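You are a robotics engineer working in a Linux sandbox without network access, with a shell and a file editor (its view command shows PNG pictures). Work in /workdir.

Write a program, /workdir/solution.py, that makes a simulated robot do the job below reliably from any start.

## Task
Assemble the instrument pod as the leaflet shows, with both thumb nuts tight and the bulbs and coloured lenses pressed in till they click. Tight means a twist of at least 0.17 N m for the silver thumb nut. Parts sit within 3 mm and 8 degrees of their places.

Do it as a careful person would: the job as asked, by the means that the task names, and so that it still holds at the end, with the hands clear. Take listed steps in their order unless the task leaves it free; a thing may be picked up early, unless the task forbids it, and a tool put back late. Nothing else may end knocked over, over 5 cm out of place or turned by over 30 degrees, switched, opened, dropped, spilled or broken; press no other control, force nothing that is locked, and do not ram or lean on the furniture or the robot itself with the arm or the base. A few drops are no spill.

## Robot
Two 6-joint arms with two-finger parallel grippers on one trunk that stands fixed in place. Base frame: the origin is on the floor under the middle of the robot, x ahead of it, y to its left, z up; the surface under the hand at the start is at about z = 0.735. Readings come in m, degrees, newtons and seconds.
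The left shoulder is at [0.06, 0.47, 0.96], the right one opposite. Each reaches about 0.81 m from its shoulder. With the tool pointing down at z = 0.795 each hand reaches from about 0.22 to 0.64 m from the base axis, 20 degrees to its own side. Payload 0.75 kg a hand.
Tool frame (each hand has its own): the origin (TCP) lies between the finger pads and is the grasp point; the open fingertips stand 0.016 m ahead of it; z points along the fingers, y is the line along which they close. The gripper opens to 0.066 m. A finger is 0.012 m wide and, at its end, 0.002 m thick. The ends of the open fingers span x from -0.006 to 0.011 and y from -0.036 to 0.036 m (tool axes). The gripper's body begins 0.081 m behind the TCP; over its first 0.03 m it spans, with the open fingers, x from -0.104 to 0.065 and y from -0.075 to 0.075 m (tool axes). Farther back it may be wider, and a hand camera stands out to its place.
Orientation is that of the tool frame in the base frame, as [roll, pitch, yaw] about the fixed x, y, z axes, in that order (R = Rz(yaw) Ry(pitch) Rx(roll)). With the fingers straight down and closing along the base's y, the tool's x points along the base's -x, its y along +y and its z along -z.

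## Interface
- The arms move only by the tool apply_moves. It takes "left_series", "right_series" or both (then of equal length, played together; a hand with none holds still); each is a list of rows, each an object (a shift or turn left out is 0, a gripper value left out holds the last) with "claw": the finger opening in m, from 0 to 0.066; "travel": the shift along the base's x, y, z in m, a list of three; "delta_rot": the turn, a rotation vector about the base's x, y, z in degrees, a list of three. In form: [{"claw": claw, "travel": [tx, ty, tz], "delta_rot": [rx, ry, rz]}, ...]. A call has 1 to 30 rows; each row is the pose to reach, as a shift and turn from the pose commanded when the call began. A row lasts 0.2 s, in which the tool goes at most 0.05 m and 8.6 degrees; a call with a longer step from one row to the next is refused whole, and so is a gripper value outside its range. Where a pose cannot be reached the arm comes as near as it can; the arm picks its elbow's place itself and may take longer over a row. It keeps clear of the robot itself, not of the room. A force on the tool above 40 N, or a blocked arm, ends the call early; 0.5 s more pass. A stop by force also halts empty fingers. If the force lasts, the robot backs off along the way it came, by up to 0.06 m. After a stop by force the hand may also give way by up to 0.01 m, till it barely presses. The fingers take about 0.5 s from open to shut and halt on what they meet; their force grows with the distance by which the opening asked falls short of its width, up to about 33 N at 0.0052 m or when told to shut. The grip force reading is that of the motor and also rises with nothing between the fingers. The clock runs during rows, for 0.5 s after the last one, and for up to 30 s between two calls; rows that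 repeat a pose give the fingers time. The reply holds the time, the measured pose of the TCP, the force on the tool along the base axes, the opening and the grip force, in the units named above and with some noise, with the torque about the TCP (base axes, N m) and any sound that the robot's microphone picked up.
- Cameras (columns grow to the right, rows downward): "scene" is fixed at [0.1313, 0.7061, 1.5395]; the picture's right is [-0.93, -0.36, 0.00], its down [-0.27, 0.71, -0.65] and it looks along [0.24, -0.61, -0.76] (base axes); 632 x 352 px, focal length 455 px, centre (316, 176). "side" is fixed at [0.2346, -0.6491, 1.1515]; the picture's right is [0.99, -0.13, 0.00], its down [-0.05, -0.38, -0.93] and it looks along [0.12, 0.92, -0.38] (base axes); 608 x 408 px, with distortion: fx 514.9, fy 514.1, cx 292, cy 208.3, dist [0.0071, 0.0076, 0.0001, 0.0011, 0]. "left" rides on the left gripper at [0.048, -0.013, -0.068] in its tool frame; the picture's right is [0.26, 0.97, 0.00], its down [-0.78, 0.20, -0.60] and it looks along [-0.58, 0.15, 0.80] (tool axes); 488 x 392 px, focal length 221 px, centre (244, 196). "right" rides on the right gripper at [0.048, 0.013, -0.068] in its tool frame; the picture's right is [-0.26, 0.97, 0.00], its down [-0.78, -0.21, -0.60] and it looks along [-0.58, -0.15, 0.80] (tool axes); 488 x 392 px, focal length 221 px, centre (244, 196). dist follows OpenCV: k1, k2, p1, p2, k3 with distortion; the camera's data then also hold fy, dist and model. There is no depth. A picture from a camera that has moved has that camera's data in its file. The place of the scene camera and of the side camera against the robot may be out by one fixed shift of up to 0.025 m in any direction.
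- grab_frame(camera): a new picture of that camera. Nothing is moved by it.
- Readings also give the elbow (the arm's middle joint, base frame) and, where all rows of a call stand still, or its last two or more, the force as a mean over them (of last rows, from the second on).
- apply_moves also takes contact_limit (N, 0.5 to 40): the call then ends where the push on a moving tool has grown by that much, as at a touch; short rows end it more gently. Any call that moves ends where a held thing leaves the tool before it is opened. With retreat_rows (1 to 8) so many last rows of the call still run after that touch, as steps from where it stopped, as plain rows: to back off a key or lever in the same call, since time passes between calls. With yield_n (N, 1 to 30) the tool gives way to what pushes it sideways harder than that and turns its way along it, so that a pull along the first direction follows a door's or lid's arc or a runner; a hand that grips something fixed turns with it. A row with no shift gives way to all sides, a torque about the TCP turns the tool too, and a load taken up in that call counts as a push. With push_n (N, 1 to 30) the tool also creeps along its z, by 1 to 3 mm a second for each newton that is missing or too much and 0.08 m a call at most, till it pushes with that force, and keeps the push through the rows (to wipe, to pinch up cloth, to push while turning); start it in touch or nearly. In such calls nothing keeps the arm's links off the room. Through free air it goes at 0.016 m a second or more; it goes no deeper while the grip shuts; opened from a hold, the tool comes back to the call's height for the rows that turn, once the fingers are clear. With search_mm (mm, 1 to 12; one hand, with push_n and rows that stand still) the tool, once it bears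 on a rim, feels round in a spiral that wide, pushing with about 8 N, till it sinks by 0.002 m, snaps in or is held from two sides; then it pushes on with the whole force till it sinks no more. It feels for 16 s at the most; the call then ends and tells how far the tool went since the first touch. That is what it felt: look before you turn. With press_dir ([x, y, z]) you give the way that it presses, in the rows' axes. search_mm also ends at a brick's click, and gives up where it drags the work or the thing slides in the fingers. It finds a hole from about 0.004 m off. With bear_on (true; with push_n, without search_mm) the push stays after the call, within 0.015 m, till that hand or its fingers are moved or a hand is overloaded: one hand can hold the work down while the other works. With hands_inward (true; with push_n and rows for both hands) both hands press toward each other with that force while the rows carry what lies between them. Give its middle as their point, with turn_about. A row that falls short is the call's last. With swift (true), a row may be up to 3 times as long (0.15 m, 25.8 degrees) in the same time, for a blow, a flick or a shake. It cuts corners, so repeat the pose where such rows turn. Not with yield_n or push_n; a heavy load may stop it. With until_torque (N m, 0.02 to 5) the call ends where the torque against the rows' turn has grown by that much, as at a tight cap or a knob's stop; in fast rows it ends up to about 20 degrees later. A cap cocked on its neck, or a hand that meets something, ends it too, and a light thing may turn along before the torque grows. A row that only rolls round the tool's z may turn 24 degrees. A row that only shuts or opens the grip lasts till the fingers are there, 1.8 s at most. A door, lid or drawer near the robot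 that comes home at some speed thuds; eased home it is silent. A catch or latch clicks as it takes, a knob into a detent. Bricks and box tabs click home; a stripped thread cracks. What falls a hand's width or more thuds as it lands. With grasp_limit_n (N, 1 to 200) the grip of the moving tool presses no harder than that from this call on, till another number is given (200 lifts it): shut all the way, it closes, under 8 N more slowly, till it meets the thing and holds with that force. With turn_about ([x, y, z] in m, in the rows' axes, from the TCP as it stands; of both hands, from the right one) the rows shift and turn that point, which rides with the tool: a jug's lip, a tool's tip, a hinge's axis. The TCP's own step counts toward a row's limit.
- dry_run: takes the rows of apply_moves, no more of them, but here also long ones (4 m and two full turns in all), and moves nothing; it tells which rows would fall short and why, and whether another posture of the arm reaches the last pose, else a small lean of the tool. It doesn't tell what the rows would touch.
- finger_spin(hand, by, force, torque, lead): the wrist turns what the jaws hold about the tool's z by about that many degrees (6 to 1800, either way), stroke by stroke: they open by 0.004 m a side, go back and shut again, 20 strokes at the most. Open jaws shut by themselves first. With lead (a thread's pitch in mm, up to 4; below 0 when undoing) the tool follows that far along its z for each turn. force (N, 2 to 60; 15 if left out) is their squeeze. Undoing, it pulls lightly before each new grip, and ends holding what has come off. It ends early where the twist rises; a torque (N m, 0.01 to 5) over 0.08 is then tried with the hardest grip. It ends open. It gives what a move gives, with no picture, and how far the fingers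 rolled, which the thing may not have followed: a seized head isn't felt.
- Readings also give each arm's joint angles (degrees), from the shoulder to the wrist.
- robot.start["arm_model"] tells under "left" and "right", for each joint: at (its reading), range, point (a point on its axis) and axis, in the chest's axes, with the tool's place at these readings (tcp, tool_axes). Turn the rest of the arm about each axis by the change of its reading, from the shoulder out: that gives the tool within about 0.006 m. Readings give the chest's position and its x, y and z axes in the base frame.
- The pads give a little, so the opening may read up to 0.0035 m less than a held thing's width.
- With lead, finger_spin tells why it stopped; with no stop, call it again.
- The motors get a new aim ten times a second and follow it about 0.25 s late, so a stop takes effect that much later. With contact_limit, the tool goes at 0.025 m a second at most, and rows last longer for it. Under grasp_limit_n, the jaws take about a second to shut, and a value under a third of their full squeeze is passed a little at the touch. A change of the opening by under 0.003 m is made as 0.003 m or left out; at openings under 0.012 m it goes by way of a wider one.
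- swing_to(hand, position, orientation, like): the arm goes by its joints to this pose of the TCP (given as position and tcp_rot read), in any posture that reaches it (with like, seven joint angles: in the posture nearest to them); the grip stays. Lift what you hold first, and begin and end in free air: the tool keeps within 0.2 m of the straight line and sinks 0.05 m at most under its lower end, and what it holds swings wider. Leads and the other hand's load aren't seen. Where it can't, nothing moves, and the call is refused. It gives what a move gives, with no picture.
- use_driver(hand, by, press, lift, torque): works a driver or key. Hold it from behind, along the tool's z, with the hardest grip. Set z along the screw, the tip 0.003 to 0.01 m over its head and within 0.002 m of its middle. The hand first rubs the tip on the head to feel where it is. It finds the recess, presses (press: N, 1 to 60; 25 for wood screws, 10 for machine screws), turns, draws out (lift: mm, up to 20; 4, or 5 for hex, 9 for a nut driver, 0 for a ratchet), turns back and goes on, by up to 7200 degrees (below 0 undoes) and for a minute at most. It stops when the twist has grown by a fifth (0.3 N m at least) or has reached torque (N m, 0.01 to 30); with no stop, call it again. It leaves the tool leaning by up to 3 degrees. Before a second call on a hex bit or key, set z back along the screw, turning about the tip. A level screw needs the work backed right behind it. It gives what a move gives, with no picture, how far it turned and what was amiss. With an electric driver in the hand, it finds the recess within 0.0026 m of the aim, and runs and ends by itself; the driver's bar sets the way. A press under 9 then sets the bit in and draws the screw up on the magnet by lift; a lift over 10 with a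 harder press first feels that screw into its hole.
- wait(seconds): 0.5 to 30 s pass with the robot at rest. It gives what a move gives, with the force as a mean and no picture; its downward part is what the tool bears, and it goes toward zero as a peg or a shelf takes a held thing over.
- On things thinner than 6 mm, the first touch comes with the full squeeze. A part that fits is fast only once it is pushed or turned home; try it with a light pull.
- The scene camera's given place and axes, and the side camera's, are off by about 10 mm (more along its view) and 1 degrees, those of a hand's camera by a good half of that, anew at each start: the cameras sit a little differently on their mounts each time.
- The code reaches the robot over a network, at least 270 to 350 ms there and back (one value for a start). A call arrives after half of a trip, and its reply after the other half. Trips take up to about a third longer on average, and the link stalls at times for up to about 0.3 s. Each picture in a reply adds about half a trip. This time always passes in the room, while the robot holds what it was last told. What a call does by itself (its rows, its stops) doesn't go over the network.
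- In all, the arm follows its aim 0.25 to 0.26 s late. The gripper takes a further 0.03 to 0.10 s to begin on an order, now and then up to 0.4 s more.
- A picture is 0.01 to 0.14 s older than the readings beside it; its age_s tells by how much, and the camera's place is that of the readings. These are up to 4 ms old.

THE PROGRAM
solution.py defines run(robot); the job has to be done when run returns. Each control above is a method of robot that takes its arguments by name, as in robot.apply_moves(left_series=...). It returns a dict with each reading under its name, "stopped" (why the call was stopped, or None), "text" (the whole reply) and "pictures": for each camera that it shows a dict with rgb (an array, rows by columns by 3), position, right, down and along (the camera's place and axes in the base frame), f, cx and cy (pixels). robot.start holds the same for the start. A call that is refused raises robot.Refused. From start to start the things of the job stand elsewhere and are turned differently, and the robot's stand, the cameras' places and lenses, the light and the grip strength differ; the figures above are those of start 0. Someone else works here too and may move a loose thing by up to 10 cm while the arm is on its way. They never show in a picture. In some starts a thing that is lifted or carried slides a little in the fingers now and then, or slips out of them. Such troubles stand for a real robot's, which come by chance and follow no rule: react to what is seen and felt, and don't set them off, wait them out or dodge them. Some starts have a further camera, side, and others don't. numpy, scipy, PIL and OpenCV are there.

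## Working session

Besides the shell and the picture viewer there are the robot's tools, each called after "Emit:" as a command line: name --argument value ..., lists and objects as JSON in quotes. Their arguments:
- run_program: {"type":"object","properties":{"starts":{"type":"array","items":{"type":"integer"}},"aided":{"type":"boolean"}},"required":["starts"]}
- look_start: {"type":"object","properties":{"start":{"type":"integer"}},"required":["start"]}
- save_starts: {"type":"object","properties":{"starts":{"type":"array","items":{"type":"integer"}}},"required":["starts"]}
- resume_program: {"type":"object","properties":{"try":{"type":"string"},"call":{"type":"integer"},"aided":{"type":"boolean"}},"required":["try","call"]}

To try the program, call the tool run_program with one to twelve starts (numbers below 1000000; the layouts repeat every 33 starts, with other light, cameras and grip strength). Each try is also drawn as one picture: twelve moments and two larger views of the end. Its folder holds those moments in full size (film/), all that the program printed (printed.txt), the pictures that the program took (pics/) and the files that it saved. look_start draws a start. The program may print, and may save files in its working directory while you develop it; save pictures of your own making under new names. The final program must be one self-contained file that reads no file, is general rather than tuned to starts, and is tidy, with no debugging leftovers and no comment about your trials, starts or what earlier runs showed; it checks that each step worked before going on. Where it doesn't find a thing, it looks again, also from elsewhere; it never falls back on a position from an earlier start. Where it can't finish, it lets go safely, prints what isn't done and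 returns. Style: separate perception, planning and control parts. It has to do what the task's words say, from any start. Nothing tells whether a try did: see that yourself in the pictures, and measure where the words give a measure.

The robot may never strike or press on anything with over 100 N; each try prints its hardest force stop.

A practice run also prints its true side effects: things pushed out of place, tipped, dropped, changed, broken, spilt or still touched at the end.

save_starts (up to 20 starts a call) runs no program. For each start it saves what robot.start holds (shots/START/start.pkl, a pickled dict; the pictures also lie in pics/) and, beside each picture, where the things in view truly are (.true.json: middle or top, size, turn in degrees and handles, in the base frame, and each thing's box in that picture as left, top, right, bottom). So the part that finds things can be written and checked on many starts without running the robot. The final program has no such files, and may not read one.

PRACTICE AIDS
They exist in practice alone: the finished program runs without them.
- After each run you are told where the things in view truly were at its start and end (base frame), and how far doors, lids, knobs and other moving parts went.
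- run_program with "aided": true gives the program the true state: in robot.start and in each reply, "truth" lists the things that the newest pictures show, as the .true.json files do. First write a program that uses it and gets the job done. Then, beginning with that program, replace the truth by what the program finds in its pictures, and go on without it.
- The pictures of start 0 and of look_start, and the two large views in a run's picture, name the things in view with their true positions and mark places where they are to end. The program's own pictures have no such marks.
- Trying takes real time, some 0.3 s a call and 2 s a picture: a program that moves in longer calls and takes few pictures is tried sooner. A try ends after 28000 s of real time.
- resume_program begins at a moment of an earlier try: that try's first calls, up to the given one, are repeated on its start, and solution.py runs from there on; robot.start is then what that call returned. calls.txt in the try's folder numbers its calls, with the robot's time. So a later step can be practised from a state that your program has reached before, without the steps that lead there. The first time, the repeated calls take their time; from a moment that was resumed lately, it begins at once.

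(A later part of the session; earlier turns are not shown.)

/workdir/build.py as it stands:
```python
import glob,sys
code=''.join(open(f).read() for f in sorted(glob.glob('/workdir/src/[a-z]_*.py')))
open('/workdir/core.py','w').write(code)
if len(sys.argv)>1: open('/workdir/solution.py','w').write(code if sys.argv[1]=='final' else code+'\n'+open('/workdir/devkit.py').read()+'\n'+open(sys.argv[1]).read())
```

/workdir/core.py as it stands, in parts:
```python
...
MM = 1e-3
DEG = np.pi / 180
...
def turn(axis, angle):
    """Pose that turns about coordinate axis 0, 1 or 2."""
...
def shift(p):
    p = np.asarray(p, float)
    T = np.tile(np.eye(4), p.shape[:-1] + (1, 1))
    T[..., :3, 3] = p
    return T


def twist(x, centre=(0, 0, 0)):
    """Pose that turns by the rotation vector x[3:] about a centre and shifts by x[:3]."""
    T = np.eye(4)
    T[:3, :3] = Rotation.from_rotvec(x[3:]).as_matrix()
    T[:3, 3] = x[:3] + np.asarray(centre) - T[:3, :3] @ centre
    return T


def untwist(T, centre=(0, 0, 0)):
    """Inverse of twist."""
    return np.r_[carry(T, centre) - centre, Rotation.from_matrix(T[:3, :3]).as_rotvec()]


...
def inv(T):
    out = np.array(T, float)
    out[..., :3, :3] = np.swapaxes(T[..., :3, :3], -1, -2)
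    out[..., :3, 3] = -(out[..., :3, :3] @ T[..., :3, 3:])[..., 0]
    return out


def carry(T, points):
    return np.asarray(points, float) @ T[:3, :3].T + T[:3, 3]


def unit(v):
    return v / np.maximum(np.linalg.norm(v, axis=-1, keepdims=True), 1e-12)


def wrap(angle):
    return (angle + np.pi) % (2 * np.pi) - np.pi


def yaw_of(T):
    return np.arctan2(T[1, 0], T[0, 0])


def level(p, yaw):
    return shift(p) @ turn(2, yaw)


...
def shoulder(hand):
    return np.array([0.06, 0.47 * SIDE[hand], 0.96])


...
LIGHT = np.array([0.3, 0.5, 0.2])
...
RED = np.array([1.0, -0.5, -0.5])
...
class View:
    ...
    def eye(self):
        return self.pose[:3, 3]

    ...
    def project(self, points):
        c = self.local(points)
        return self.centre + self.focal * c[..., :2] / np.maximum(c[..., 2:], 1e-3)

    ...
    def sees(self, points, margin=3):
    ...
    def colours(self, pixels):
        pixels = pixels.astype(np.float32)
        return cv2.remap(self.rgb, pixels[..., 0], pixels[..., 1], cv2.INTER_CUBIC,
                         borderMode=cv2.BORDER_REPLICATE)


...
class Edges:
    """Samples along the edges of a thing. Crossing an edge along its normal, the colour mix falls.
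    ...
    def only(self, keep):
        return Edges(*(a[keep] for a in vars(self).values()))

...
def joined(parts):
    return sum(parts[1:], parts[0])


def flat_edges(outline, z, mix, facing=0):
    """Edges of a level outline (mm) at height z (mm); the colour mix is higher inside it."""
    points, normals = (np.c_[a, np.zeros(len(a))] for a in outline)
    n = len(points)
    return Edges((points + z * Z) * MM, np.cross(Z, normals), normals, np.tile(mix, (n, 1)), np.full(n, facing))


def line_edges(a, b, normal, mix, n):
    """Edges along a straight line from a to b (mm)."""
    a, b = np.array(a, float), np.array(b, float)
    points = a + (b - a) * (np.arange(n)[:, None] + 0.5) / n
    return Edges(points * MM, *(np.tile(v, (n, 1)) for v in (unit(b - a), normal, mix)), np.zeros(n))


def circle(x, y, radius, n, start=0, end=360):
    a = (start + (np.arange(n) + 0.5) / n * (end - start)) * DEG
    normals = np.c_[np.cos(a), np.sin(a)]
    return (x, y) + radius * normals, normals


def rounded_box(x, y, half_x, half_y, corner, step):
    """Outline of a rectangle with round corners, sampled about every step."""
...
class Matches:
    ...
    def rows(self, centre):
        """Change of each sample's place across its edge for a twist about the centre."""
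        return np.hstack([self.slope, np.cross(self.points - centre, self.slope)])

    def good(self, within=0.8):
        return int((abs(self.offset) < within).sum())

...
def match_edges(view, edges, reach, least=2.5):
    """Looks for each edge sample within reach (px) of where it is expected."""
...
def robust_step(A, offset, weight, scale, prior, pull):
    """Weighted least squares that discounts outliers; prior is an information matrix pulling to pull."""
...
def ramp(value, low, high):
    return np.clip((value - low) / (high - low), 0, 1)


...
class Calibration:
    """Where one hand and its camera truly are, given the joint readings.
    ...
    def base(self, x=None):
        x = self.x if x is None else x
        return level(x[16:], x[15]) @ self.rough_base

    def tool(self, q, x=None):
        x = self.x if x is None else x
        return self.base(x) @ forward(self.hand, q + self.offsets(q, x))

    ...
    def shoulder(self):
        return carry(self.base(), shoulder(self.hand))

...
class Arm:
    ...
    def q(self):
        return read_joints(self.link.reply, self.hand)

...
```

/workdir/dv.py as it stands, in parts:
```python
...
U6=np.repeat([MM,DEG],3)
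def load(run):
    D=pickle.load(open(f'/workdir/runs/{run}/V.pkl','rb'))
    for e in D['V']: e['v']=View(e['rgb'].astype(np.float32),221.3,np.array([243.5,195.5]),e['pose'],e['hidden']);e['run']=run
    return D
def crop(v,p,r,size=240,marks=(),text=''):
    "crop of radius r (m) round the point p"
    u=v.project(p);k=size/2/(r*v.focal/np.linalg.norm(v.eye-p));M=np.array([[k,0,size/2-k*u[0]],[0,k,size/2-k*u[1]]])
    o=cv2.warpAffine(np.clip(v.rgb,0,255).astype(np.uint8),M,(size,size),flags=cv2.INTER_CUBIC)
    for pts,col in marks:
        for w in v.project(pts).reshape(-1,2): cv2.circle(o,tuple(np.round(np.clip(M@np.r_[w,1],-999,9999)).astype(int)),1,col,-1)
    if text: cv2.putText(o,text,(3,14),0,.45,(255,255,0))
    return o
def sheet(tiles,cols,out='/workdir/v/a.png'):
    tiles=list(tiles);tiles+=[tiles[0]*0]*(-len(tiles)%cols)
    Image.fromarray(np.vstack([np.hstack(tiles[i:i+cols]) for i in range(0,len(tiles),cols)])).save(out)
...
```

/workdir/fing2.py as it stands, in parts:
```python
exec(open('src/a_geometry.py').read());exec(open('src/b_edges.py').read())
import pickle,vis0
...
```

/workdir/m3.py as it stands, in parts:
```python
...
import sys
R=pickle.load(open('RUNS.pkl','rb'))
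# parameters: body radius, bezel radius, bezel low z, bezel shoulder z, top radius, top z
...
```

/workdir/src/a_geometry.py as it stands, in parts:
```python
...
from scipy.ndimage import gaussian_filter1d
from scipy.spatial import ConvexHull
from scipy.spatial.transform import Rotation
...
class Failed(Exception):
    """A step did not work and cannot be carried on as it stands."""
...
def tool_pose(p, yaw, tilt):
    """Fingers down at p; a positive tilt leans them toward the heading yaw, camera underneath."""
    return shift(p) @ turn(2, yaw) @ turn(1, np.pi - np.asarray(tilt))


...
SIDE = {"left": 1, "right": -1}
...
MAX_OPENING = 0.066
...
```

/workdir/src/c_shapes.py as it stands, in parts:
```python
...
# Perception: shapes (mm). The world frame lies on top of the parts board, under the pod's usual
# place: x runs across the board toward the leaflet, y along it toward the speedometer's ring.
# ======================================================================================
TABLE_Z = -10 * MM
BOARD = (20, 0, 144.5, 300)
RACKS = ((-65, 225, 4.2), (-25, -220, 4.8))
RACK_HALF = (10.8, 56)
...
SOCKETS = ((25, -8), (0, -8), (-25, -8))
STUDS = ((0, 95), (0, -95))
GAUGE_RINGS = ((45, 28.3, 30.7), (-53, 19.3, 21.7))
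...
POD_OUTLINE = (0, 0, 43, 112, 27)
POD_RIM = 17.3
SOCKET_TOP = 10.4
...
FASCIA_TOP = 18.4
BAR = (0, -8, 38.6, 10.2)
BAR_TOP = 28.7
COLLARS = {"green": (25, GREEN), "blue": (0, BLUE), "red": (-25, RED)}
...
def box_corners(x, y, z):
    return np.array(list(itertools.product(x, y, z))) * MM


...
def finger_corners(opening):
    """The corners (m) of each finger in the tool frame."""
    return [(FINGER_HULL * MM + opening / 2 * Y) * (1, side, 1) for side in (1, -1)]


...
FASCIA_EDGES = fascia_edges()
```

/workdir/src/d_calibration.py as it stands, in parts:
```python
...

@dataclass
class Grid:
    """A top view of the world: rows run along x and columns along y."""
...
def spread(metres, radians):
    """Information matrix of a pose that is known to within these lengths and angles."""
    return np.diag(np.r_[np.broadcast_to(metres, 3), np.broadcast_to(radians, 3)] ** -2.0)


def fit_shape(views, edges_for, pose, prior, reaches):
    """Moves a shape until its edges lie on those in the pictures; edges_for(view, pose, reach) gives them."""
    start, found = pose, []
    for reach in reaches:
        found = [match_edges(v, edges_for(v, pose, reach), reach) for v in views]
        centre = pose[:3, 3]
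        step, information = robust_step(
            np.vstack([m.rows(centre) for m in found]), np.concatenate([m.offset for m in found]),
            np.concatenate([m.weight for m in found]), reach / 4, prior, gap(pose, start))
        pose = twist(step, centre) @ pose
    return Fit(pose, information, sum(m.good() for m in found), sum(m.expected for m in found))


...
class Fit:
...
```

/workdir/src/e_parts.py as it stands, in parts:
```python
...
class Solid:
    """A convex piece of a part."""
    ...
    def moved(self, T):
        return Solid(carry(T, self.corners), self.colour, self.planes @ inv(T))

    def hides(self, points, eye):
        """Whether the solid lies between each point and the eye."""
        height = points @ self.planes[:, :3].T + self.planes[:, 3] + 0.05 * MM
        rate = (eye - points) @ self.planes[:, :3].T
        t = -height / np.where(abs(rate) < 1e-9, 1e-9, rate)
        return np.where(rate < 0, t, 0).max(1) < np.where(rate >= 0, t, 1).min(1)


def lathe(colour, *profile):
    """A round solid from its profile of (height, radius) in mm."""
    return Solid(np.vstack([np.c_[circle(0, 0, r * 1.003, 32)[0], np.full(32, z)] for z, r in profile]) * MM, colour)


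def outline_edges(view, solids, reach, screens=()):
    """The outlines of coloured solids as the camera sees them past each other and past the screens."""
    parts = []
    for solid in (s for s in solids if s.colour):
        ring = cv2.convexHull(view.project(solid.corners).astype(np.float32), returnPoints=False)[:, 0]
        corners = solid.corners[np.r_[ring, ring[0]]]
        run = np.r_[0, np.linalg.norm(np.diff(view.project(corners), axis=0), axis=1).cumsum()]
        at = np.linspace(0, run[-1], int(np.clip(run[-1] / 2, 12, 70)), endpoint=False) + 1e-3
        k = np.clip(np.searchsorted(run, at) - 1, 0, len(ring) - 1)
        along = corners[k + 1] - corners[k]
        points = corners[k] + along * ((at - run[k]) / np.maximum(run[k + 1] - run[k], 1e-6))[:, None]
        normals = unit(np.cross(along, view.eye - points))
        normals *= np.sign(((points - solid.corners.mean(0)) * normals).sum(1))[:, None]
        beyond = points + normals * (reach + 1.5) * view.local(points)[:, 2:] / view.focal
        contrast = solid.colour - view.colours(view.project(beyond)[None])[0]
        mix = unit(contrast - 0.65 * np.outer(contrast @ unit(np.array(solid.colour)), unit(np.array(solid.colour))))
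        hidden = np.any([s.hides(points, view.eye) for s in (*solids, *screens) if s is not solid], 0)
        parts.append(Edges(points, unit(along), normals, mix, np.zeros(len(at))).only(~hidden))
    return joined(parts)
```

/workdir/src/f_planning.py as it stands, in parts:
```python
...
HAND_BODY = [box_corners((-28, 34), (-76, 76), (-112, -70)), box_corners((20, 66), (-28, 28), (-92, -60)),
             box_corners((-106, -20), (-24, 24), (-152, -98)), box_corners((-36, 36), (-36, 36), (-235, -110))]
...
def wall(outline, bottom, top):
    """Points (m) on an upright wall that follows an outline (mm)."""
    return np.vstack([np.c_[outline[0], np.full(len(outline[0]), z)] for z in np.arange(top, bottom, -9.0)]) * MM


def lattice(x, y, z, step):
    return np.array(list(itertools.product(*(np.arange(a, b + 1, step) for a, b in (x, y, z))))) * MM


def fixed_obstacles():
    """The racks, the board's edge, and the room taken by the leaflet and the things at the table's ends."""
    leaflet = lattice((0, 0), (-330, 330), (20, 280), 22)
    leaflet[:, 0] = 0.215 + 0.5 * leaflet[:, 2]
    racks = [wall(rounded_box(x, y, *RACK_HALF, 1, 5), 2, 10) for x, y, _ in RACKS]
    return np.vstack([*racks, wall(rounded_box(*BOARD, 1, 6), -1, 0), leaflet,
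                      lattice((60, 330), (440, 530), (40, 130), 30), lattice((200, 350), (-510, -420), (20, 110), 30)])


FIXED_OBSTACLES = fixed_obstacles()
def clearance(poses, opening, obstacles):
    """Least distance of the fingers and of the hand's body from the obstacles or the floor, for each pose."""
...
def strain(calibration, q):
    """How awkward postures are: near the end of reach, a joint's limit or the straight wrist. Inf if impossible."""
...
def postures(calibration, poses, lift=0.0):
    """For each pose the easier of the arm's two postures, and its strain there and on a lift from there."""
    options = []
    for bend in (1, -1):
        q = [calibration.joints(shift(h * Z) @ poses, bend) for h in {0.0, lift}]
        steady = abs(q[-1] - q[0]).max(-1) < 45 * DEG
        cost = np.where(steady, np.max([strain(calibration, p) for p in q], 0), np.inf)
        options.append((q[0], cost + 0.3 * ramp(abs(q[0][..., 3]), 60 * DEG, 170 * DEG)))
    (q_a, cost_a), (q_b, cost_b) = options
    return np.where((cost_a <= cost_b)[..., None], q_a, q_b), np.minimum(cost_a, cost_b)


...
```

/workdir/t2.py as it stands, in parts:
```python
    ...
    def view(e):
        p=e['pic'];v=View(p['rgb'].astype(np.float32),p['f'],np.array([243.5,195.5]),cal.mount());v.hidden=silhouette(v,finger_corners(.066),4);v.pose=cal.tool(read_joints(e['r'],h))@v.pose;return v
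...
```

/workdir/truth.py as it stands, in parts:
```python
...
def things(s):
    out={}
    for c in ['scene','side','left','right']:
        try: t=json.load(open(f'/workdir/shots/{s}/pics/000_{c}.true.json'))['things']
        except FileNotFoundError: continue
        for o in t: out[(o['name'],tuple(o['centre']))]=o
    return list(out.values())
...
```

View /workdir/v/a.png

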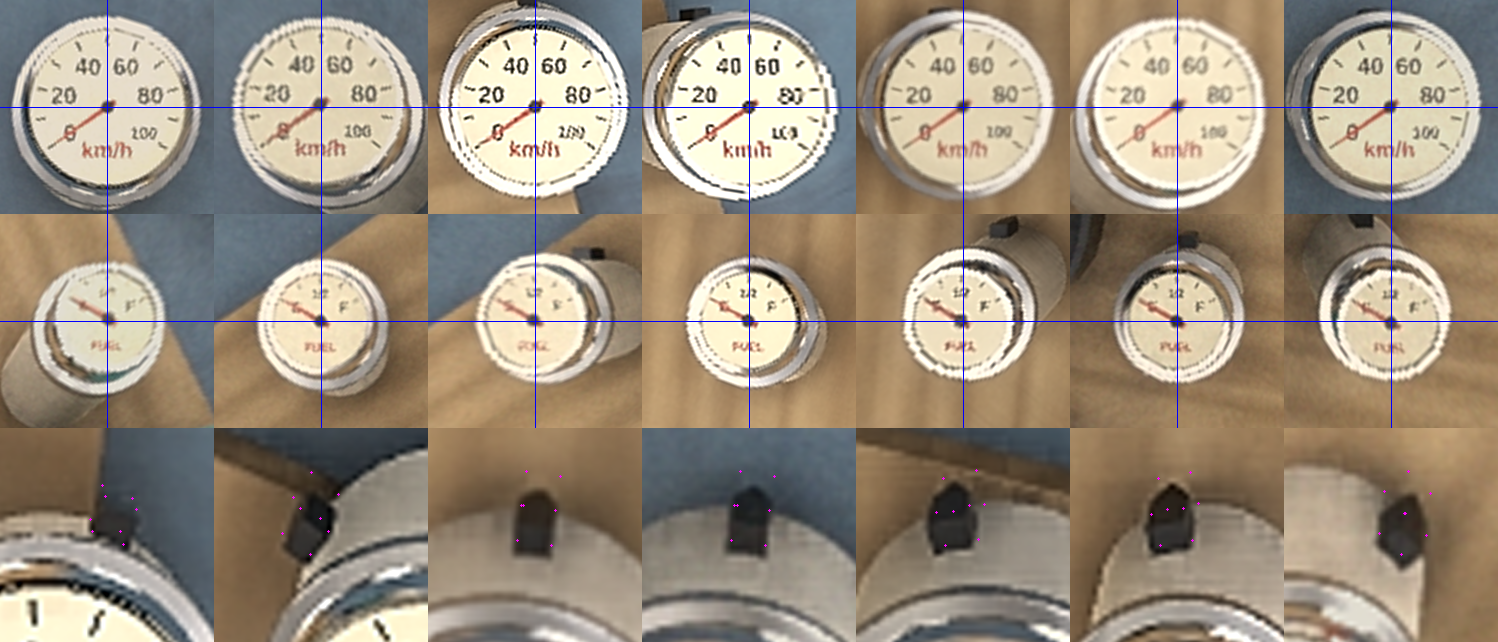

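```bash
cd /workdir
python3 - <<'E'
import re
s=open('src/d_calibration.py').read()
old=s[s.index('def fit_shape'):s.index('@dataclass\nclass Fit')]
new='''def fit_shape(views, edges_for, pose, prior, reaches, middle=(0, 0, 0)):
    """Moves a shape until its edges lie on those in the pictures; edges_for(view, pose, reach) gives them."""
    start = pose
    for reach in reaches:
        found = [match_edges(v, edges_for(v, pose, reach), reach) for v in views]
        centre = carry(pose, middle)
        step, information = robust_step(
            np.vstack([m.rows(centre) for m in found]), np.concatenate([m.offset for m in found]),
            np.concatenate([m.weight for m in found]), reach / 4, prior, untwist(start @ inv(pose), centre))
        pose = twist(step, centre) @ pose
    return Fit(pose, information, sum(m.good() for m in found), sum(m.expected for m in found))


'''
s=s.replace(old,new);open('src/d_calibration.py','w').write(s)
s=open('src/e_parts.py').read()
s=s.replace('''        hidden = np.any([s.hides(points, view.eye) for s in (*solids, *screens) if s is not solid], 0)
        parts.append(Edges(points, unit(along), normals, mix, np.zeros(len(at))).only(~hidden))
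    return joined(parts)
''','''        edges = Edges(points, unit(along), normals, mix, np.zeros(len(at))).only((contrast * mix).sum(1) > 10)
        parts.append(unscreened(view, edges, [s for s in (*solids, *screens) if s is not solid]))
    return parts


def unscreened(view, edges, screens):
    for screen in screens:
        edges = edges.only(~screen.hides(edges.points, view.eye))
    return edges


@dataclass(eq=False)
class Kind:
    """What a part looks like: its solids, and the marks that show from above."""
    name: str
    solids: list
    marks: Edges = None
    keyed: bool = False

    def __post_init__(self):
        self.corners = np.vstack([s.corners for s in self.solids])
        self.height = self.corners[:, 2].max()
        self.radius = np.linalg.norm(self.corners[:, :2], axis=1).max()
        self.middle = self.height / 2 * Z

    def edges(self, view, pose, reach, screens=()):
        parts = outline_edges(view, [s.moved(pose) for s in self.solids], reach, screens)
        if self.marks:
            marks = self.marks.moved(pose)
            facing = unit(view.eye - marks.points) @ pose[:3, 2] > 0.3
            parts.append(unscreened(view, marks.only(facing), screens))
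        return joined(parts)

    def fit(self, views, pose, prior, reaches=(5, 4, 3, 2, 2), screens=()):
        return fit_shape(views, lambda view, T, reach: self.edges(view, T, reach, screens), pose, prior, reaches,
                         self.middle)


def lens_kind(name, colour):
    return Kind(name + " lens", [lathe(colour, (0, 3.2), (1.5, 4.25), (7, 4.25)),
                                 lathe(colour, (7, 6.3), (14.5, 6.05), (16.7, 5.2), (17.8, 3.3))])


def gauge_kind(name, body, bezel, needle_angle, needle_length):
    needle = joined([line_edges((3, 0.6 * side, 34), (needle_length, 0.6 * side, 34), side * Y, RED, needle_length)
                     for side in (1, -1)])
    kind = Kind(name, [lathe((170, 165, 158), (0, body), (28.8, body)),
                       lathe((210, 205, 200), (28.8, bezel), (29.6, bezel), (33.8, bezel - 3.1)),
                       Solid(box_corners((body - 1, body + 4.3), (-3, 3), (3, 10)), (35, 35, 35))],
                needle.moved(turn(2, needle_angle)) + flat_edges(circle(0, 0, 1.9, 10), 34.5, -LIGHT), True)
    kind.needle = needle_angle, needle_length
    return kind


def slab(outline, bottom, top):
    return Solid(np.vstack([np.c_[outline[0], np.full(len(outline[0]), z)] for z in (bottom, top)]) * MM)


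BULB = Kind("bulb", [lathe((170, 125, 35), (0, 2.3), (2, 3.7), (7.5, 3.75)),
                     lathe((160, 156, 152), (7.5, 6), (15.6, 6)),
                     lathe((225, 215, 200), (16.4, 5), (23.5, 5), (26.7, 2.8))])
LENSES = {"green": lens_kind("green", (55, 145, 68)), "blue": lens_kind("blue", (60, 95, 190)),
          "red": lens_kind("red", (205, 50, 45))}
NUT = Kind("thumb nut", [lathe((130, 125, 120), (0, 8.7), (3, 8.7)), lathe((140, 135, 130), (3, 12.1), (12.8, 12.1))],
           flat_edges(circle(0, 0, 12.1, 30), 12.8, LIGHT, 1) + flat_edges(circle(0, 0, 2.9, 14), 12.8, -LIGHT))
GAUGES = (gauge_kind("speedometer", 27, 28.8, 125 * DEG, 19), gauge_kind("fuel gauge", 17.9, 19.9, 60 * DEG, 11))
FASCIA = Kind("fascia", [slab(rounded_box(*POD_OUTLINE, 8), 0, FASCIA_TOP),
                         slab(rounded_box(*BAR, 4, 20), FASCIA_TOP, BAR_TOP)], FASCIA_EDGES, True)


@dataclass(eq=False)
class Part:
    """A part and where it is; seat is its pose in the pod's frame once it has been fitted."""
    kind: Kind
    pose: np.ndarray
    seat: np.ndarray = None

    @property
    def middle(self):
        return carry(self.pose, self.kind.middle)

    @property
    def solids(self):
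        return [s.moved(self.pose) for s in self.kind.solids]


def finger_solids(opening):
    return [Solid(corners) for corners in finger_corners(opening)]


def needle_turn(views, kind, pose):
    """How far a gauge is turned about its axis from the given pose, by its red needle."""
    angle, length = kind.needle
    turns = np.arange(-180, 180, 2) * DEG
    rays = turn(2, angle + turns)[:, None, :3, 0] * np.linspace(3, length, 12)[:, None] + 34 * Z
    points = carry(pose, rays * MM)
    redness = sum((v.colours(v.project(points)) @ RED) * v.sees(points) for v in views)
    return turns[gaussian_filter1d(np.sort(redness)[:, :8].mean(1), 1, mode="wrap").argmax()]
''')
open('src/e_parts.py','w').write(s)
E
python3 build.py; cat > m4.py <<'E'
from dv import *
R=pickle.load(open('RUNS.pkl','rb'))
T=[]
for D in R:
    groups={}
    for e in D['V']:
        if e['tag']!='survey': groups.setdefault(tuple(e['p']),[]).append(e)
    for es in groups.values():
        e=es[0];t=e['t'];K={'speedometer':GAUGES[0],'fuel':GAUGES[1],'silver':NUT}.get(e['tag'].split()[0])
        if not K: continue
        V=[e['v'] for e in es];P=level(e['p'],0)@shift(-K.middle)
        pr=spread([5*MM,5*MM,3*MM],[10*DEG,10*DEG,1e-3])
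        f=K.fit(V,P,pr,(9,7,5,4,3))
        if K.keyed: f=K.fit(V,f.pose@turn(2,needle_turn(V,K,f.pose)),spread([5*MM,5*MM,3*MM],10*DEG),(4,3,2,2))
        else: f=K.fit(V,f.pose,pr,(3,2,2))
        print(K.name,e['run'][9:],'%.2f'%f.share,(carry(f.pose,K.middle)-e['p'])/MM,'tilt %.1f'%(np.arccos(f.pose[2,2])/DEG),t['tilt'],'yaw %.1f'%(wrap(yaw_of(f.pose)-e['yaw']-90*DEG)/DEG),np.sqrt(np.diag(np.linalg.inv(f.information+pr)))/U6)
        T.append(crop(V[1],e['p'],K.radius*1.5,200,marks=[(K.edges(V[1],f.pose,2).points,(255,0,255))]))
sheet(T[:21],7)
E
python3 m4.py
```

```text
speedometer 3 0.75 [-2.86 -0.2   0.19] tilt 0.2 0 yaw 0.5 [0.06 0.07 0.09 0.24 0.23 0.06]
fuel gauge 3 0.82 [-0.71  1.   -0.06] tilt 0.9 0 yaw 0.6 [0.06 0.06 0.1  0.23 0.24 0.06]
thumb nut 3 0.64 [ 1.04  0.85 -2.  ] tilt 13.3 0 yaw 7.6 [0.15 0.11 0.31 1.22 1.16 0.06]
thumb nut 3 0.77 [-0.92 -0.71 -2.16] tilt 1.9 0 yaw 92.0 [0.2  0.09 0.3  1.   0.89 0.06]
speedometer 10 0.90 [ 1.8  -0.46 -1.29] tilt 0.2 0 yaw -0.6 [0.05 0.06 0.1  0.19 0.19 0.06]
fuel gauge 10 0.84 [ 1.62 -2.26 -0.71] tilt 0.8 0 yaw 1.9 [0.06 0.06 0.09 0.23 0.23 0.06]
thumb nut 10 0.39 [-0.09 -1.67 -1.78] tilt 41.2 52 yaw -72.1 [0.34 0.19 0.51 1.06 0.63 0.06]
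thumb nut 10 0.57 [ 3.16 -0.05 -3.6 ] tilt 16.8 0 yaw -108.6 [0.2  0.12 0.31 1.31 1.28 0.06]
speedometer 13 0.82 [ 0.15 -1.83 -0.16] tilt 0.6 0 yaw 0.1 [0.05 0.06 0.1  0.21 0.19 0.06]
fuel gauge 13 0.86 [-1.73  0.09  0.9 ] tilt 0.3 0 yaw -1.3 [0.06 0.06 0.1  0.23 0.23 0.06]
thumb nut 13 0.83 [ 2.31  2.48 -0.  ] tilt 0.2 0 yaw -166.0 [0.47 0.33 0.61 0.86 0.79 0.06]
thumb nut 13 0.75 [ 3.37  0.7  -2.44] tilt 5.1 0 yaw -37.9 [0.2  0.11 0.3  1.13 0.91 0.06]
speedometer 14 0.89 [-1.28 -1.53 -0.36] tilt 0.1 0 yaw -0.2 [0.06 0.06 0.09 0.2  0.21 0.06]
fuel gauge 14 0.84 [-0.39  0.06 -0.01] tilt 0.4 0 yaw -1.0 [0.07 0.06 0.09 0.23 0.22 0.06]
thumb nut 14 0.62 [ 2.24  0.58 -2.51] tilt 9.0 0 yaw 60.1 [0.33 0.21 0.44 2.01 2.23 0.06]
thumb nut 14 0.90 [ 0.99  0.01 -0.99] tilt 1.9 0 yaw 26.1 [0.17 0.08 0.24 0.9  0.7  0.06]
speedometer 17 0.44 [ 0.72  0.38 -1.97] tilt 15.6 14 yaw 52.4 [0.08 0.08 0.15 0.29 0.26 0.06]
fuel gauge 17 0.75 [-2.38  1.27 -0.26] tilt 0.4 0 yaw 5.1 [0.06 0.07 0.09 0.24 0.22 0.06]
speedometer 20 0.48 [ 0.13 -1.25 -1.69] tilt 0.8 0 yaw -0.4 [0.09 0.08 0.14 0.28 0.29 0.06]
fuel gauge 20 0.85 [ 0.19  1.7  -0.05] tilt 0.6 0 yaw 1.4 [0.06 0.07 0.09 0.24 0.23 0.06]
thumb nut 20 0.88 [ 2.61  2.47 -2.17] tilt 0.4 0 yaw 70.0 [0.26 0.16 0.35 0.88 0.71 0.06]
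thumb nut 20 0.28 [-1.53  0.67  1.68] tilt 23.2 63 yaw 18.3 [0.39 0.15 0.47 1.03 0.86 0.06]
speedometer 26 0.42 [ 0.99  0.03 -2.28] tilt 16.9 17 yaw 22.7 [0.07 0.08 0.13 0.28 0.26 0.06]
fuel gauge 26 0.83 [ 1.87  1.11 -0.24] tilt 0.5 0 yaw 0.3 [0.06 0.06 0.09 0.23 0.22 0.06]
```

View /workdir/v/a.png

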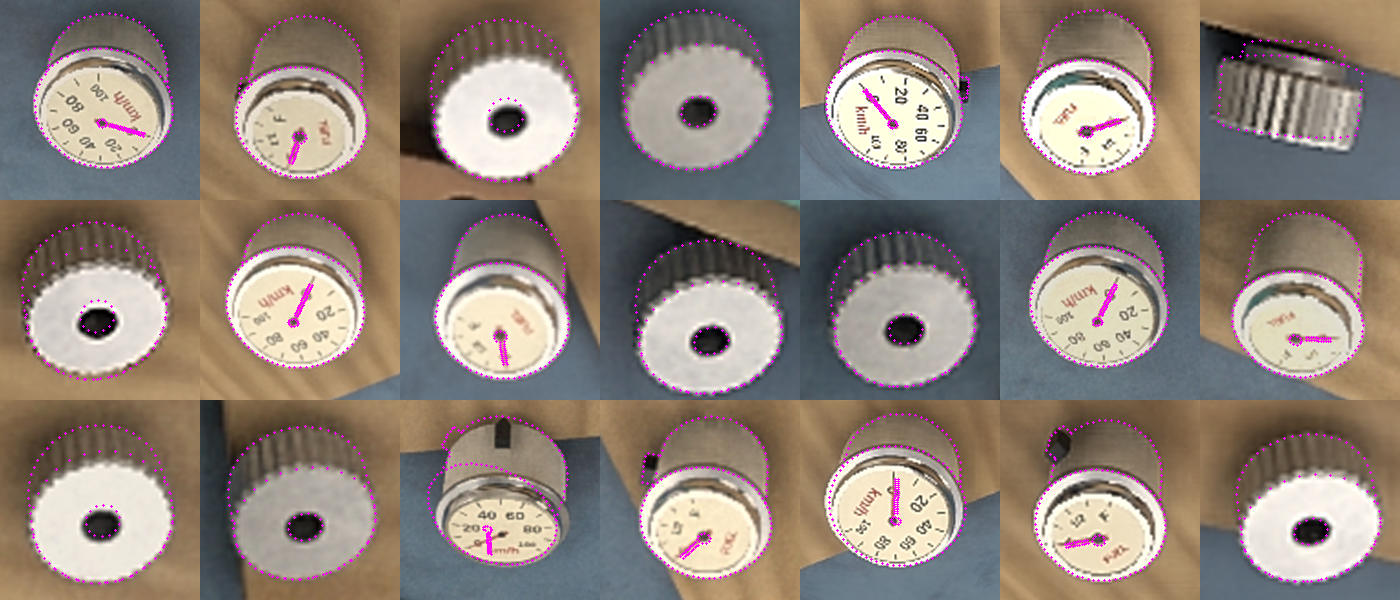

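```bash
cd /workdir; python3 - <<'E'
s=open('src/f_planning.py').read()
s=s.replace("racks = [wall(rounded_box(x, y, *RACK_HALF, 1, 5), 2, 10) for x, y, _ in RACKS]","racks = [wall(rounded_box(x, y, *RACK_HALF, 1, 3), 2, 10) for x, y, _ in RACKS]")
s=s.replace("wall(rounded_box(*BOARD, 1, 6), -1, 0)","wall(rounded_box(*BOARD, 1, 3), -1, 0)")
s+='''

def route(calibration, start, goal, load):
    """Joint waypoints between which the hand and its load (corners in the tool frame) pass over everything."""
    corners = np.vstack([*finger_corners(MAX_OPENING), *HAND_BODY, load])

    def lowest(poses):
        return (poses[:, 2, :3] @ corners.T).min(1) + poses[:, 2, 3]

    floor = min(SAFE_HEIGHT, *lowest(calibration.tool(np.array([start, goal])))) - 4 * MM
    for retreat in (0, 0.15, 0.3, 0.6, 1):
        ends = [q + retreat * (TUCKED - q) * (0, 1, 1, 0, 0, 0) for q in (start, goal)]
        stops = [start, *ends, goal] if retreat else [start, goal]
        poses = calibration.tool(np.vstack([np.linspace(a, b, 2 + int(abs(b - a).max() / (6 * DEG)))
                                            for a, b in zip(stops, stops[1:])]))
        if lowest(poses).min() >= floor and clearance(poses, MAX_OPENING, TALL_OBSTACLES).min() > 0.015:
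            return stops[1:]
    return None


# ======================================================================================
# Planning: which hand takes a part how, and where it is set down on the way if need be
# ======================================================================================

FINGERTIPS = np.array([3.6, 0, 15.6]) * MM
SAFE_HEIGHT = 0.065
TUCKED = np.array([0, -15, 110, 0, 0, 0]) * DEG
TALL_OBSTACLES = FIXED_OBSTACLES[FIXED_OBSTACLES[:, 2] > 0.015]
SPINS = turn(2, np.arange(0, 360, 15) * DEG)
APPROACH = 0.05


@dataclass
class Handling:
    """The ways to hold a kind of part, their costs where it is fitted, and how it can rest on a level top."""
    grips: np.ndarray
    fitting: np.ndarray
    width: float
    rests: list
    weight: float


def handling(point, bite, width, rests, weight, azimuths, pitches, fitting, offset=FINGERTIPS[0]):
    azimuth, pitch = (a.ravel() for a in np.meshgrid(azimuths, pitches))
    fingertips = np.array([offset, 0, FINGERTIPS[2] - bite * MM])
    return Handling(tool_pose(np.array(point) * MM, azimuth * DEG, pitch * DEG) @ shift(-fingertips),
                    fitting(pitch) + 0.0 * pitch, width * MM, rests, weight)


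def lying(kind):
    return shift(kind.radius * Z) @ turn(1, np.pi / 2) @ shift(-kind.middle)


def peg_handling(kind):
    return handling((0, 0, 13.5), 2, 2 * kind.radius / MM, [lying(kind)], 0.05, [0], np.arange(-150, 151, 7.5),
                    lambda pitch: np.where(abs(pitch) < 60, 1.0 * (pitch > 0), np.inf))


def gauge_handling(kind, bite, weight):
    return handling((0, 0, 26), bite, 2 * kind.radius / MM - 8.6, [np.eye(4)], weight, np.arange(0, 360, 15),
                    np.arange(-45, 46, 15), lambda pitch: (pitch / 45) ** 2 * 0.5)


HANDLING = {
    **{kind: peg_handling(kind) for kind in (BULB, *LENSES.values())},
    GAUGES[0]: gauge_handling(GAUGES[0], 7, 1.0),
    GAUGES[1]: gauge_handling(GAUGES[1], 11, 0.5),
    NUT: handling((0, 0, 8), 3.5, 24.5, [np.eye(4), lying(NUT)], 0.3, [0], np.arange(-180, 180, 7.5),
                  lambda pitch: np.where(pitch == 0, 0, np.inf), offset=1.5 * MM),
    FASCIA: handling((*BAR[:2], 25), 3, 2 * BAR[3], [np.eye(4)], 1.0, [0, 180], np.arange(-45, 46, 7.5),
                     lambda pitch: (pitch / 45) ** 2 * 0.5),
}


def skin(solid, step=3.5 * MM):
    """Points spread over a solid's surface."""
    hull = ConvexHull(solid.corners)
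    points = []
    for a, b, c in solid.corners[hull.simplices]:
        n = int(max(np.linalg.norm(b - a), np.linalg.norm(c - a), np.linalg.norm(c - b)) / step * 1.5) + 1
        u, v = np.triu_indices(n + 1)
        points.append(a + np.outer(u / n, b - a) + np.outer((v - u) / n, c - a))
    points = np.vstack(points)
    return points[np.unique(np.round(points / step), axis=0, return_index=True)[1]]


def pod_skin():
    studs = [wall(circle(x, y, r, 8), bottom, top) for x, y in STUDS for r, bottom, top in ((3, 30, 50), (6, 5, 30))]
    rings = [wall(circle(0, y, outer - 1, 50), 11, 11.7) for y, _, outer in GAUGE_RINGS]
    sockets = [wall(circle(x, y, 7, 14), 10, SOCKET_TOP) for x, y in SOCKETS]
    rim = [wall(rounded_box(0, 0, 43 - d, 112 - d, 27 - d, 3), bottom, POD_RIM) for d, bottom in ((0, 2), (3, 17))]
    return np.vstack([*studs, *rings, *sockets, *rim, lattice((-36, 36), (-100, 100), (3, 3), 6)])


SKINS = {kind: np.vstack([skin(s) for s in kind.solids]) for kind in HANDLING}
POD_SKIN = pod_skin()


class Scene:
    """What is known of the pod and the parts."""

    def __init__(self):
        self.pod = np.eye(4)
        self.parts = []

    def move_pod(self, pose):
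        self.pod = pose
        for part in self.fitted():
            part.pose = pose @ part.seat

    def fitted(self, *kinds):
        return [p for p in self.parts if p.seat is not None and (not kinds or p.kind in kinds)]

    def obstacles(self, without=None):
        return np.vstack([FIXED_OBSTACLES, carry(self.pod, POD_SKIN),
                          *(carry(p.pose, SKINS[p.kind]) for p in self.parts if p is not without)])


def roomy_opening(tool, width, obstacles, lift=APPROACH):
    """The opening with which the hand best comes down to a pose and leaves it, and the cost of the tightness."""
    poses = shift(np.outer((0, 0.15, 0.4, 1), lift * Z)) @ tool
    best = (np.inf, None)
    for spare, cost in ((12 * MM, 0), (8 * MM, 0.3), (5 * MM, 1.2)):
        opening = min(width + spare, MAX_OPENING)
        if cost < best[0]:
            fingers, body = clearance(poses, opening, obstacles).min(1)
            if fingers > 0.2 * MM and body > 3 * MM:
                best = min(best, (cost + 2 * ramp(fingers, 1.2 * MM, 0) + ramp(body, 10 * MM, 0), opening))
    return best


class Sites:
    """The costs of having each hand, with each grip, at some poses of a part."""

    def __init__(self, calibrations, kind, poses, obstacles):
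        self.width, self.obstacles, self.poses = HANDLING[kind].width, obstacles, poses
        self.spun = poses[:, None] @ (SPINS[:1] if kind.keyed else SPINS)
        self.tools = self.spun[:, None] @ HANDLING[kind].grips[None, :, None]
        roll, tilt = abs(self.tools[..., 2, 1]), np.arccos(np.clip(-self.tools[..., 2, 2], -1, 1))
        usable = (roll < max(0.1, roll.min() + 0.01)) & (tilt < 61 * DEG)
        self.costs = np.full((len(calibrations), *usable.shape), np.inf)
        for cost, calibration in zip(self.costs, calibrations):
            cost[usable] = postures(calibration, self.tools[usable], APPROACH)[1] + 0.4 * tilt[usable] ** 2
        self.openings = {}

    def best(self):
        """Costs by hand, pose and grip."""
        return self.costs.min(-1)

    def confirm(self, hand, pose, grip):
        """Adds the cost of tightness to the best spin; says whether that had been done already."""
        key = (pose, grip, self.costs[hand, pose, grip].argmin())
        if key in self.openings:
            return True
        cost, self.openings[key] = roomy_opening(self.tools[key], self.width, self.obstacles)
        self.costs[(slice(None), *key)] += cost
        return False

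    def choice(self, hand, pose, grip):
        """The part's pose, spun to suit the grip, and the opening."""
        spin = self.costs[hand, pose, grip].argmin()
        return self.spun[pose, spin], self.openings[pose, grip, spin]


def resting_places(kind, obstacles):
    """Poses in which a part can be set down in the open."""
    low = cKDTree(obstacles[obstacles[:, 2] > TABLE_Z][:, :2])
    spots = lattice((-100, 140), (-260, 260), (0, 0), 30)
    poses = np.array([level(p, yaw) @ rest for rest in HANDLING[kind].rests for p in spots
                      for yaw in np.arange(0, 360, 30) * DEG])
    footprint = SKINS[kind][::max(1, len(SKINS[kind]) // 150)]
    points = footprint @ np.swapaxes(poses[:, :3, :3], 1, 2) + poses[:, None, :3, 3]
    room = low.query(points[..., :2], distance_upper_bound=0.05)[0].min(1)
    return poses[room > 0.012], ramp(room[room > 0.012], 0.03, 0.012)


@dataclass
class Transfer:
    """One carry of a part: the hand (by index), the grip, the part's poses and the openings at both ends."""
    hand: int
    grip: np.ndarray
    start: np.ndarray
    opening: float
    goal: np.ndarray
    release: float
    final: bool
    cost: float


def plan_transfer(calibrations, kind, pose, seat, obstacles):
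    """The first carry of the cheapest chain that brings a part to its seat, with up to two stops on the way."""
    stop_cost, grips = 1.5, HANDLING[kind].grips
    start, finish = (Sites(calibrations, kind, T[None], obstacles) for T in (pose, seat))
    rests = None
    while True:
        values, stops = [finish.best()[:, 0] + HANDLING[kind].fitting], []
        for _ in range(2 if rests else 0):
            resting = rests.best()
            onward = (resting + values[-1][:, None]).transpose(1, 0, 2).reshape(len(rests.poses), -1)
            via = resting + (onward.min(1) + crowding + stop_cost)[:, None]
            stops.append((via.argmin(1), onward.argmin(1)))
            values.append(via.min(1))
        total = start.best()[:, 0] + np.array(values)
        legs, hand, grip = np.unravel_index(total.argmin(), total.shape)
        if total.min() > stop_cost + 1 and rests is None:
            places, crowding = resting_places(kind, obstacles)
            rests = Sites(calibrations, kind, places, obstacles)
            continue
        if not np.isfinite(total.min()):
            raise Failed(f"no way was found to bring the {kind.name} to its place")
        chain, holder = [(start, hand, 0, grip)], (hand, grip)
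        for place_for, holder_for in reversed(stops[:legs]):
            place = place_for[holder]
            chain.append((rests, holder[0], place, holder[1]))
            holder = divmod(holder_for[place], len(grips))
            chain.append((rests, holder[0], place, holder[1]))
        chain.append((finish, holder[0], 0, holder[1]))
        if all([sites.confirm(*key) for sites, *key in chain]):
            ends = [sites.choice(*key) for sites, *key in chain[:2]]
            return Transfer(hand, grips[grip], *ends[0], *ends[1], legs == 0, total.min())
'''
open('src/f_planning.py','w').write(s)
s=open('src/a_geometry.py').read()
s=s.replace("import ConvexHull","import ConvexHull, cKDTree");open('src/a_geometry.py','w').write(s)
E
python3 build.py; cat > m5.py <<'E'
from dv import *
import time,truth,sys
t0=time.time()
def scene_of(s):
    th=truth.things(s)
    b=[t for t in th if 'board' in t['name']][0];W=inv(level([*b['centre'][:2],.745],(b['yaw']+90)*DEG)@shift([-.02,0,0]))
    cals=[]
    for h in SIDE:
        c=Calibration(h,np.eye(4));c.rough_base=W;cals.append(c)
    sc=Scene()
    for t in th:
        n=t['name'];K=BULB if 'bulb' in n else NUT if 'nut' in n else FASCIA if 'fascia' in n else GAUGES[0] if 'speed' in n else GAUGES[1] if 'fuel' in n else LENSES[n.split()[0]] if 'lens' in n else None
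        if not K: continue
        yaw=t['yaw']*DEG+yaw_of(W)+(90*DEG if K.keyed else 180*DEG if 'lens' in n else 0)
        sc.parts.append(Part(K,level(carry(W,t['centre']),yaw)@turn(1,t['tilt']*DEG*(not K.keyed))@shift(-K.middle)))
    return sc,cals
def seats():
    return [(BULB,shift([x*MM,y*MM,.003])) for x,y in SOCKETS]+[(k,shift([0,r[0]*MM,.003])) for k,r in zip(GAUGES,GAUGE_RINGS)]+[(FASCIA,shift([0,0,.018]))]+[(NUT,shift([0,y*MM,.046])) for x,y in STUDS]+[(LENSES[c],shift([x*MM,-.008,.04])) for c,(x,_) in COLLARS.items()]
if __name__=='__main__':
  for s in map(int,sys.argv[1:]):
    sc,cals=scene_of(s);out=[];t0=time.time()
    for K,seat in seats():
        p=[p for p in sc.parts if p.kind is K and p.seat is None][0];o=K.name[:4]+':'
        for leg in range(4):
            try: tr=plan_transfer(cals,K,p.pose,seat,sc.obstacles(p))
            except Failed: o+='FAIL';break
            o+='LR'[tr.hand]+'%.0f/%.0f(%.1f)'%(*[np.arccos(np.clip(-(T@tr.grip)[2,2],-1,1))/DEG*np.sign(-(T@tr.grip)[2,0]+1e-6) for T in(tr.start,tr.goal)],tr.cost);p.pose=tr.goal
            if tr.final: break
        p.seat=seat;p.pose=seat;out.append(o)
    print(s,'%.0fs'%(time.time()-t0),*out,flush=True)
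E
cat truth.py | head -30; timeout 500 python3 m5.py 0 1
```

```text
import json,glob,pickle
def things(s):
    out={}
    for c in ['scene','side','left','right']:
        try: t=json.load(open(f'/workdir/shots/{s}/pics/000_{c}.true.json'))['things']
        except FileNotFoundError: continue
        for o in t: out[(o['name'],tuple(o['centre']))]=o
    return list(out.values())
def start(s): return pickle.load(open(f'/workdir/shots/{s}/start.pkl','rb'))
0 0s bulb:FAIL bulb:FAIL bulb:FAIL spee:FAIL fuel:FAIL fasc:FAIL thum:FAIL thum:FAIL gree:FAIL blue:FAIL red :FAIL
1 0s bulb:FAIL bulb:FAIL bulb:FAIL spee:FAIL fuel:FAIL fasc:FAIL thum:FAIL thum:FAIL gree:FAIL blue:FAIL red :FAIL
```

```bash
cd /workdir; python3 - <<'E'
from m5 import *
sc,cals=scene_of(0)
p=sc.parts[2];print([p.kind.name for p in sc.parts],p.pose)
S=Sites(cals,p.kind,p.pose[None],sc.obstacles(p));print(S.best().min(-1),np.isfinite(S.costs).sum())
print(cals[0].shoulder(),cals[0].base())
E
```

```text
['speedometer', 'fuel gauge', 'fascia', 'bulb', 'bulb', 'bulb', 'thumb nut', 'thumb nut', 'green lens', 'blue lens', 'red lens'] [[ 1.    0.    0.    0.12]
 [ 0.    1.    0.   -0.  ]
 [ 0.    0.    1.   -0.  ]
 [ 0.    0.    0.    1.  ]]
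[[nan]
 [nan]] 15
[-0.34  0.34  0.21] [[ 1.   -0.02  0.   -0.39]
 [ 0.02  1.    0.   -0.13]
 [ 0.    0.    1.   -0.74]
 [ 0.    0.    0.    1.  ]]
```

```bash
cd /workdir; python3 - <<'E'
s=open('src/f_planning.py').read()
s=s.replace('''        cost = np.where(steady, np.max([strain(calibration, p) for p in q], 0), np.inf)
        options.append((q[0], cost + 0.3 * ramp(abs(q[0][..., 3]), 60 * DEG, 170 * DEG)))
''','''        cost = np.max([strain(calibration, p) for p in q], 0) + 0.3 * ramp(abs(q[0][..., 3]), 60 * DEG, 170 * DEG)
        options.append((q[0], np.where(steady, cost, np.inf)))
''').replace("for h in {0.0, lift}]","for h in sorted({0.0, lift})]")
open('src/f_planning.py','w').write(s)
E
python3 build.py; timeout 550 python3 m5.py 0 1 2 3
```

```text
0 23s bulb:L-38/52(1.8) bulb:L38/-52(2.1) bulb:L52/-38(1.5) spee:L0/0(0.0) fuel:L0/0(0.0) fasc:L-15/-15(0.1) thum:R23/23(1.9)L0/0(0.2) thum:R15/15(1.8)L0/0(0.2) gree:R38/-52(0.9) blue:R8/8(2.1)L38/-52(0.5) red :FAIL
1 25s bulb:R15/15(2.8)R45/-45(1.0) bulb:L38/-52(1.5) bulb:L0/0(2.9)L52/-38(1.4) spee:L-15/-15(0.1) fuel:L30/30(0.6) fasc:R-22/-22(0.4) thum:R-22/-22(2.0)L0/0(0.0) thum:R0/0(0.0) gree:R0/0(2.0)R45/-45(0.5) blue:R38/-52(0.6) red :R38/-52(1.0)
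2 19s bulb:L52/-38(2.0) bulb:L38/-52(1.2) bulb:R-7/-7(2.9)R52/-38(1.3) spee:L-30/-30(2.1)L15/15(0.3) fuel:L0/0(2.8)R30/30(0.8) fasc:R-38/-38(2.0) thum:R-30/-30(2.8)L0/0(0.4) thum:R0/0(0.0) gree:R0/0(2.0)R45/-45(0.5) blue:R38/-52(0.8) red :FAIL
3 18s bulb:L45/-45(1.9) bulb:R38/-52(0.8) bulb:L0/0(2.9)R52/-38(1.4) spee:L-30/-30(0.6) fuel:R-30/-30(2.0) fasc:R-15/-15(0.2) thum:R23/23(2.5)L0/0(0.7) thum:R0/0(0.0) gree:R38/-52(0.7) blue:R38/-52(0.6) red :R0/0(2.0)R45/-45(0.5)
```

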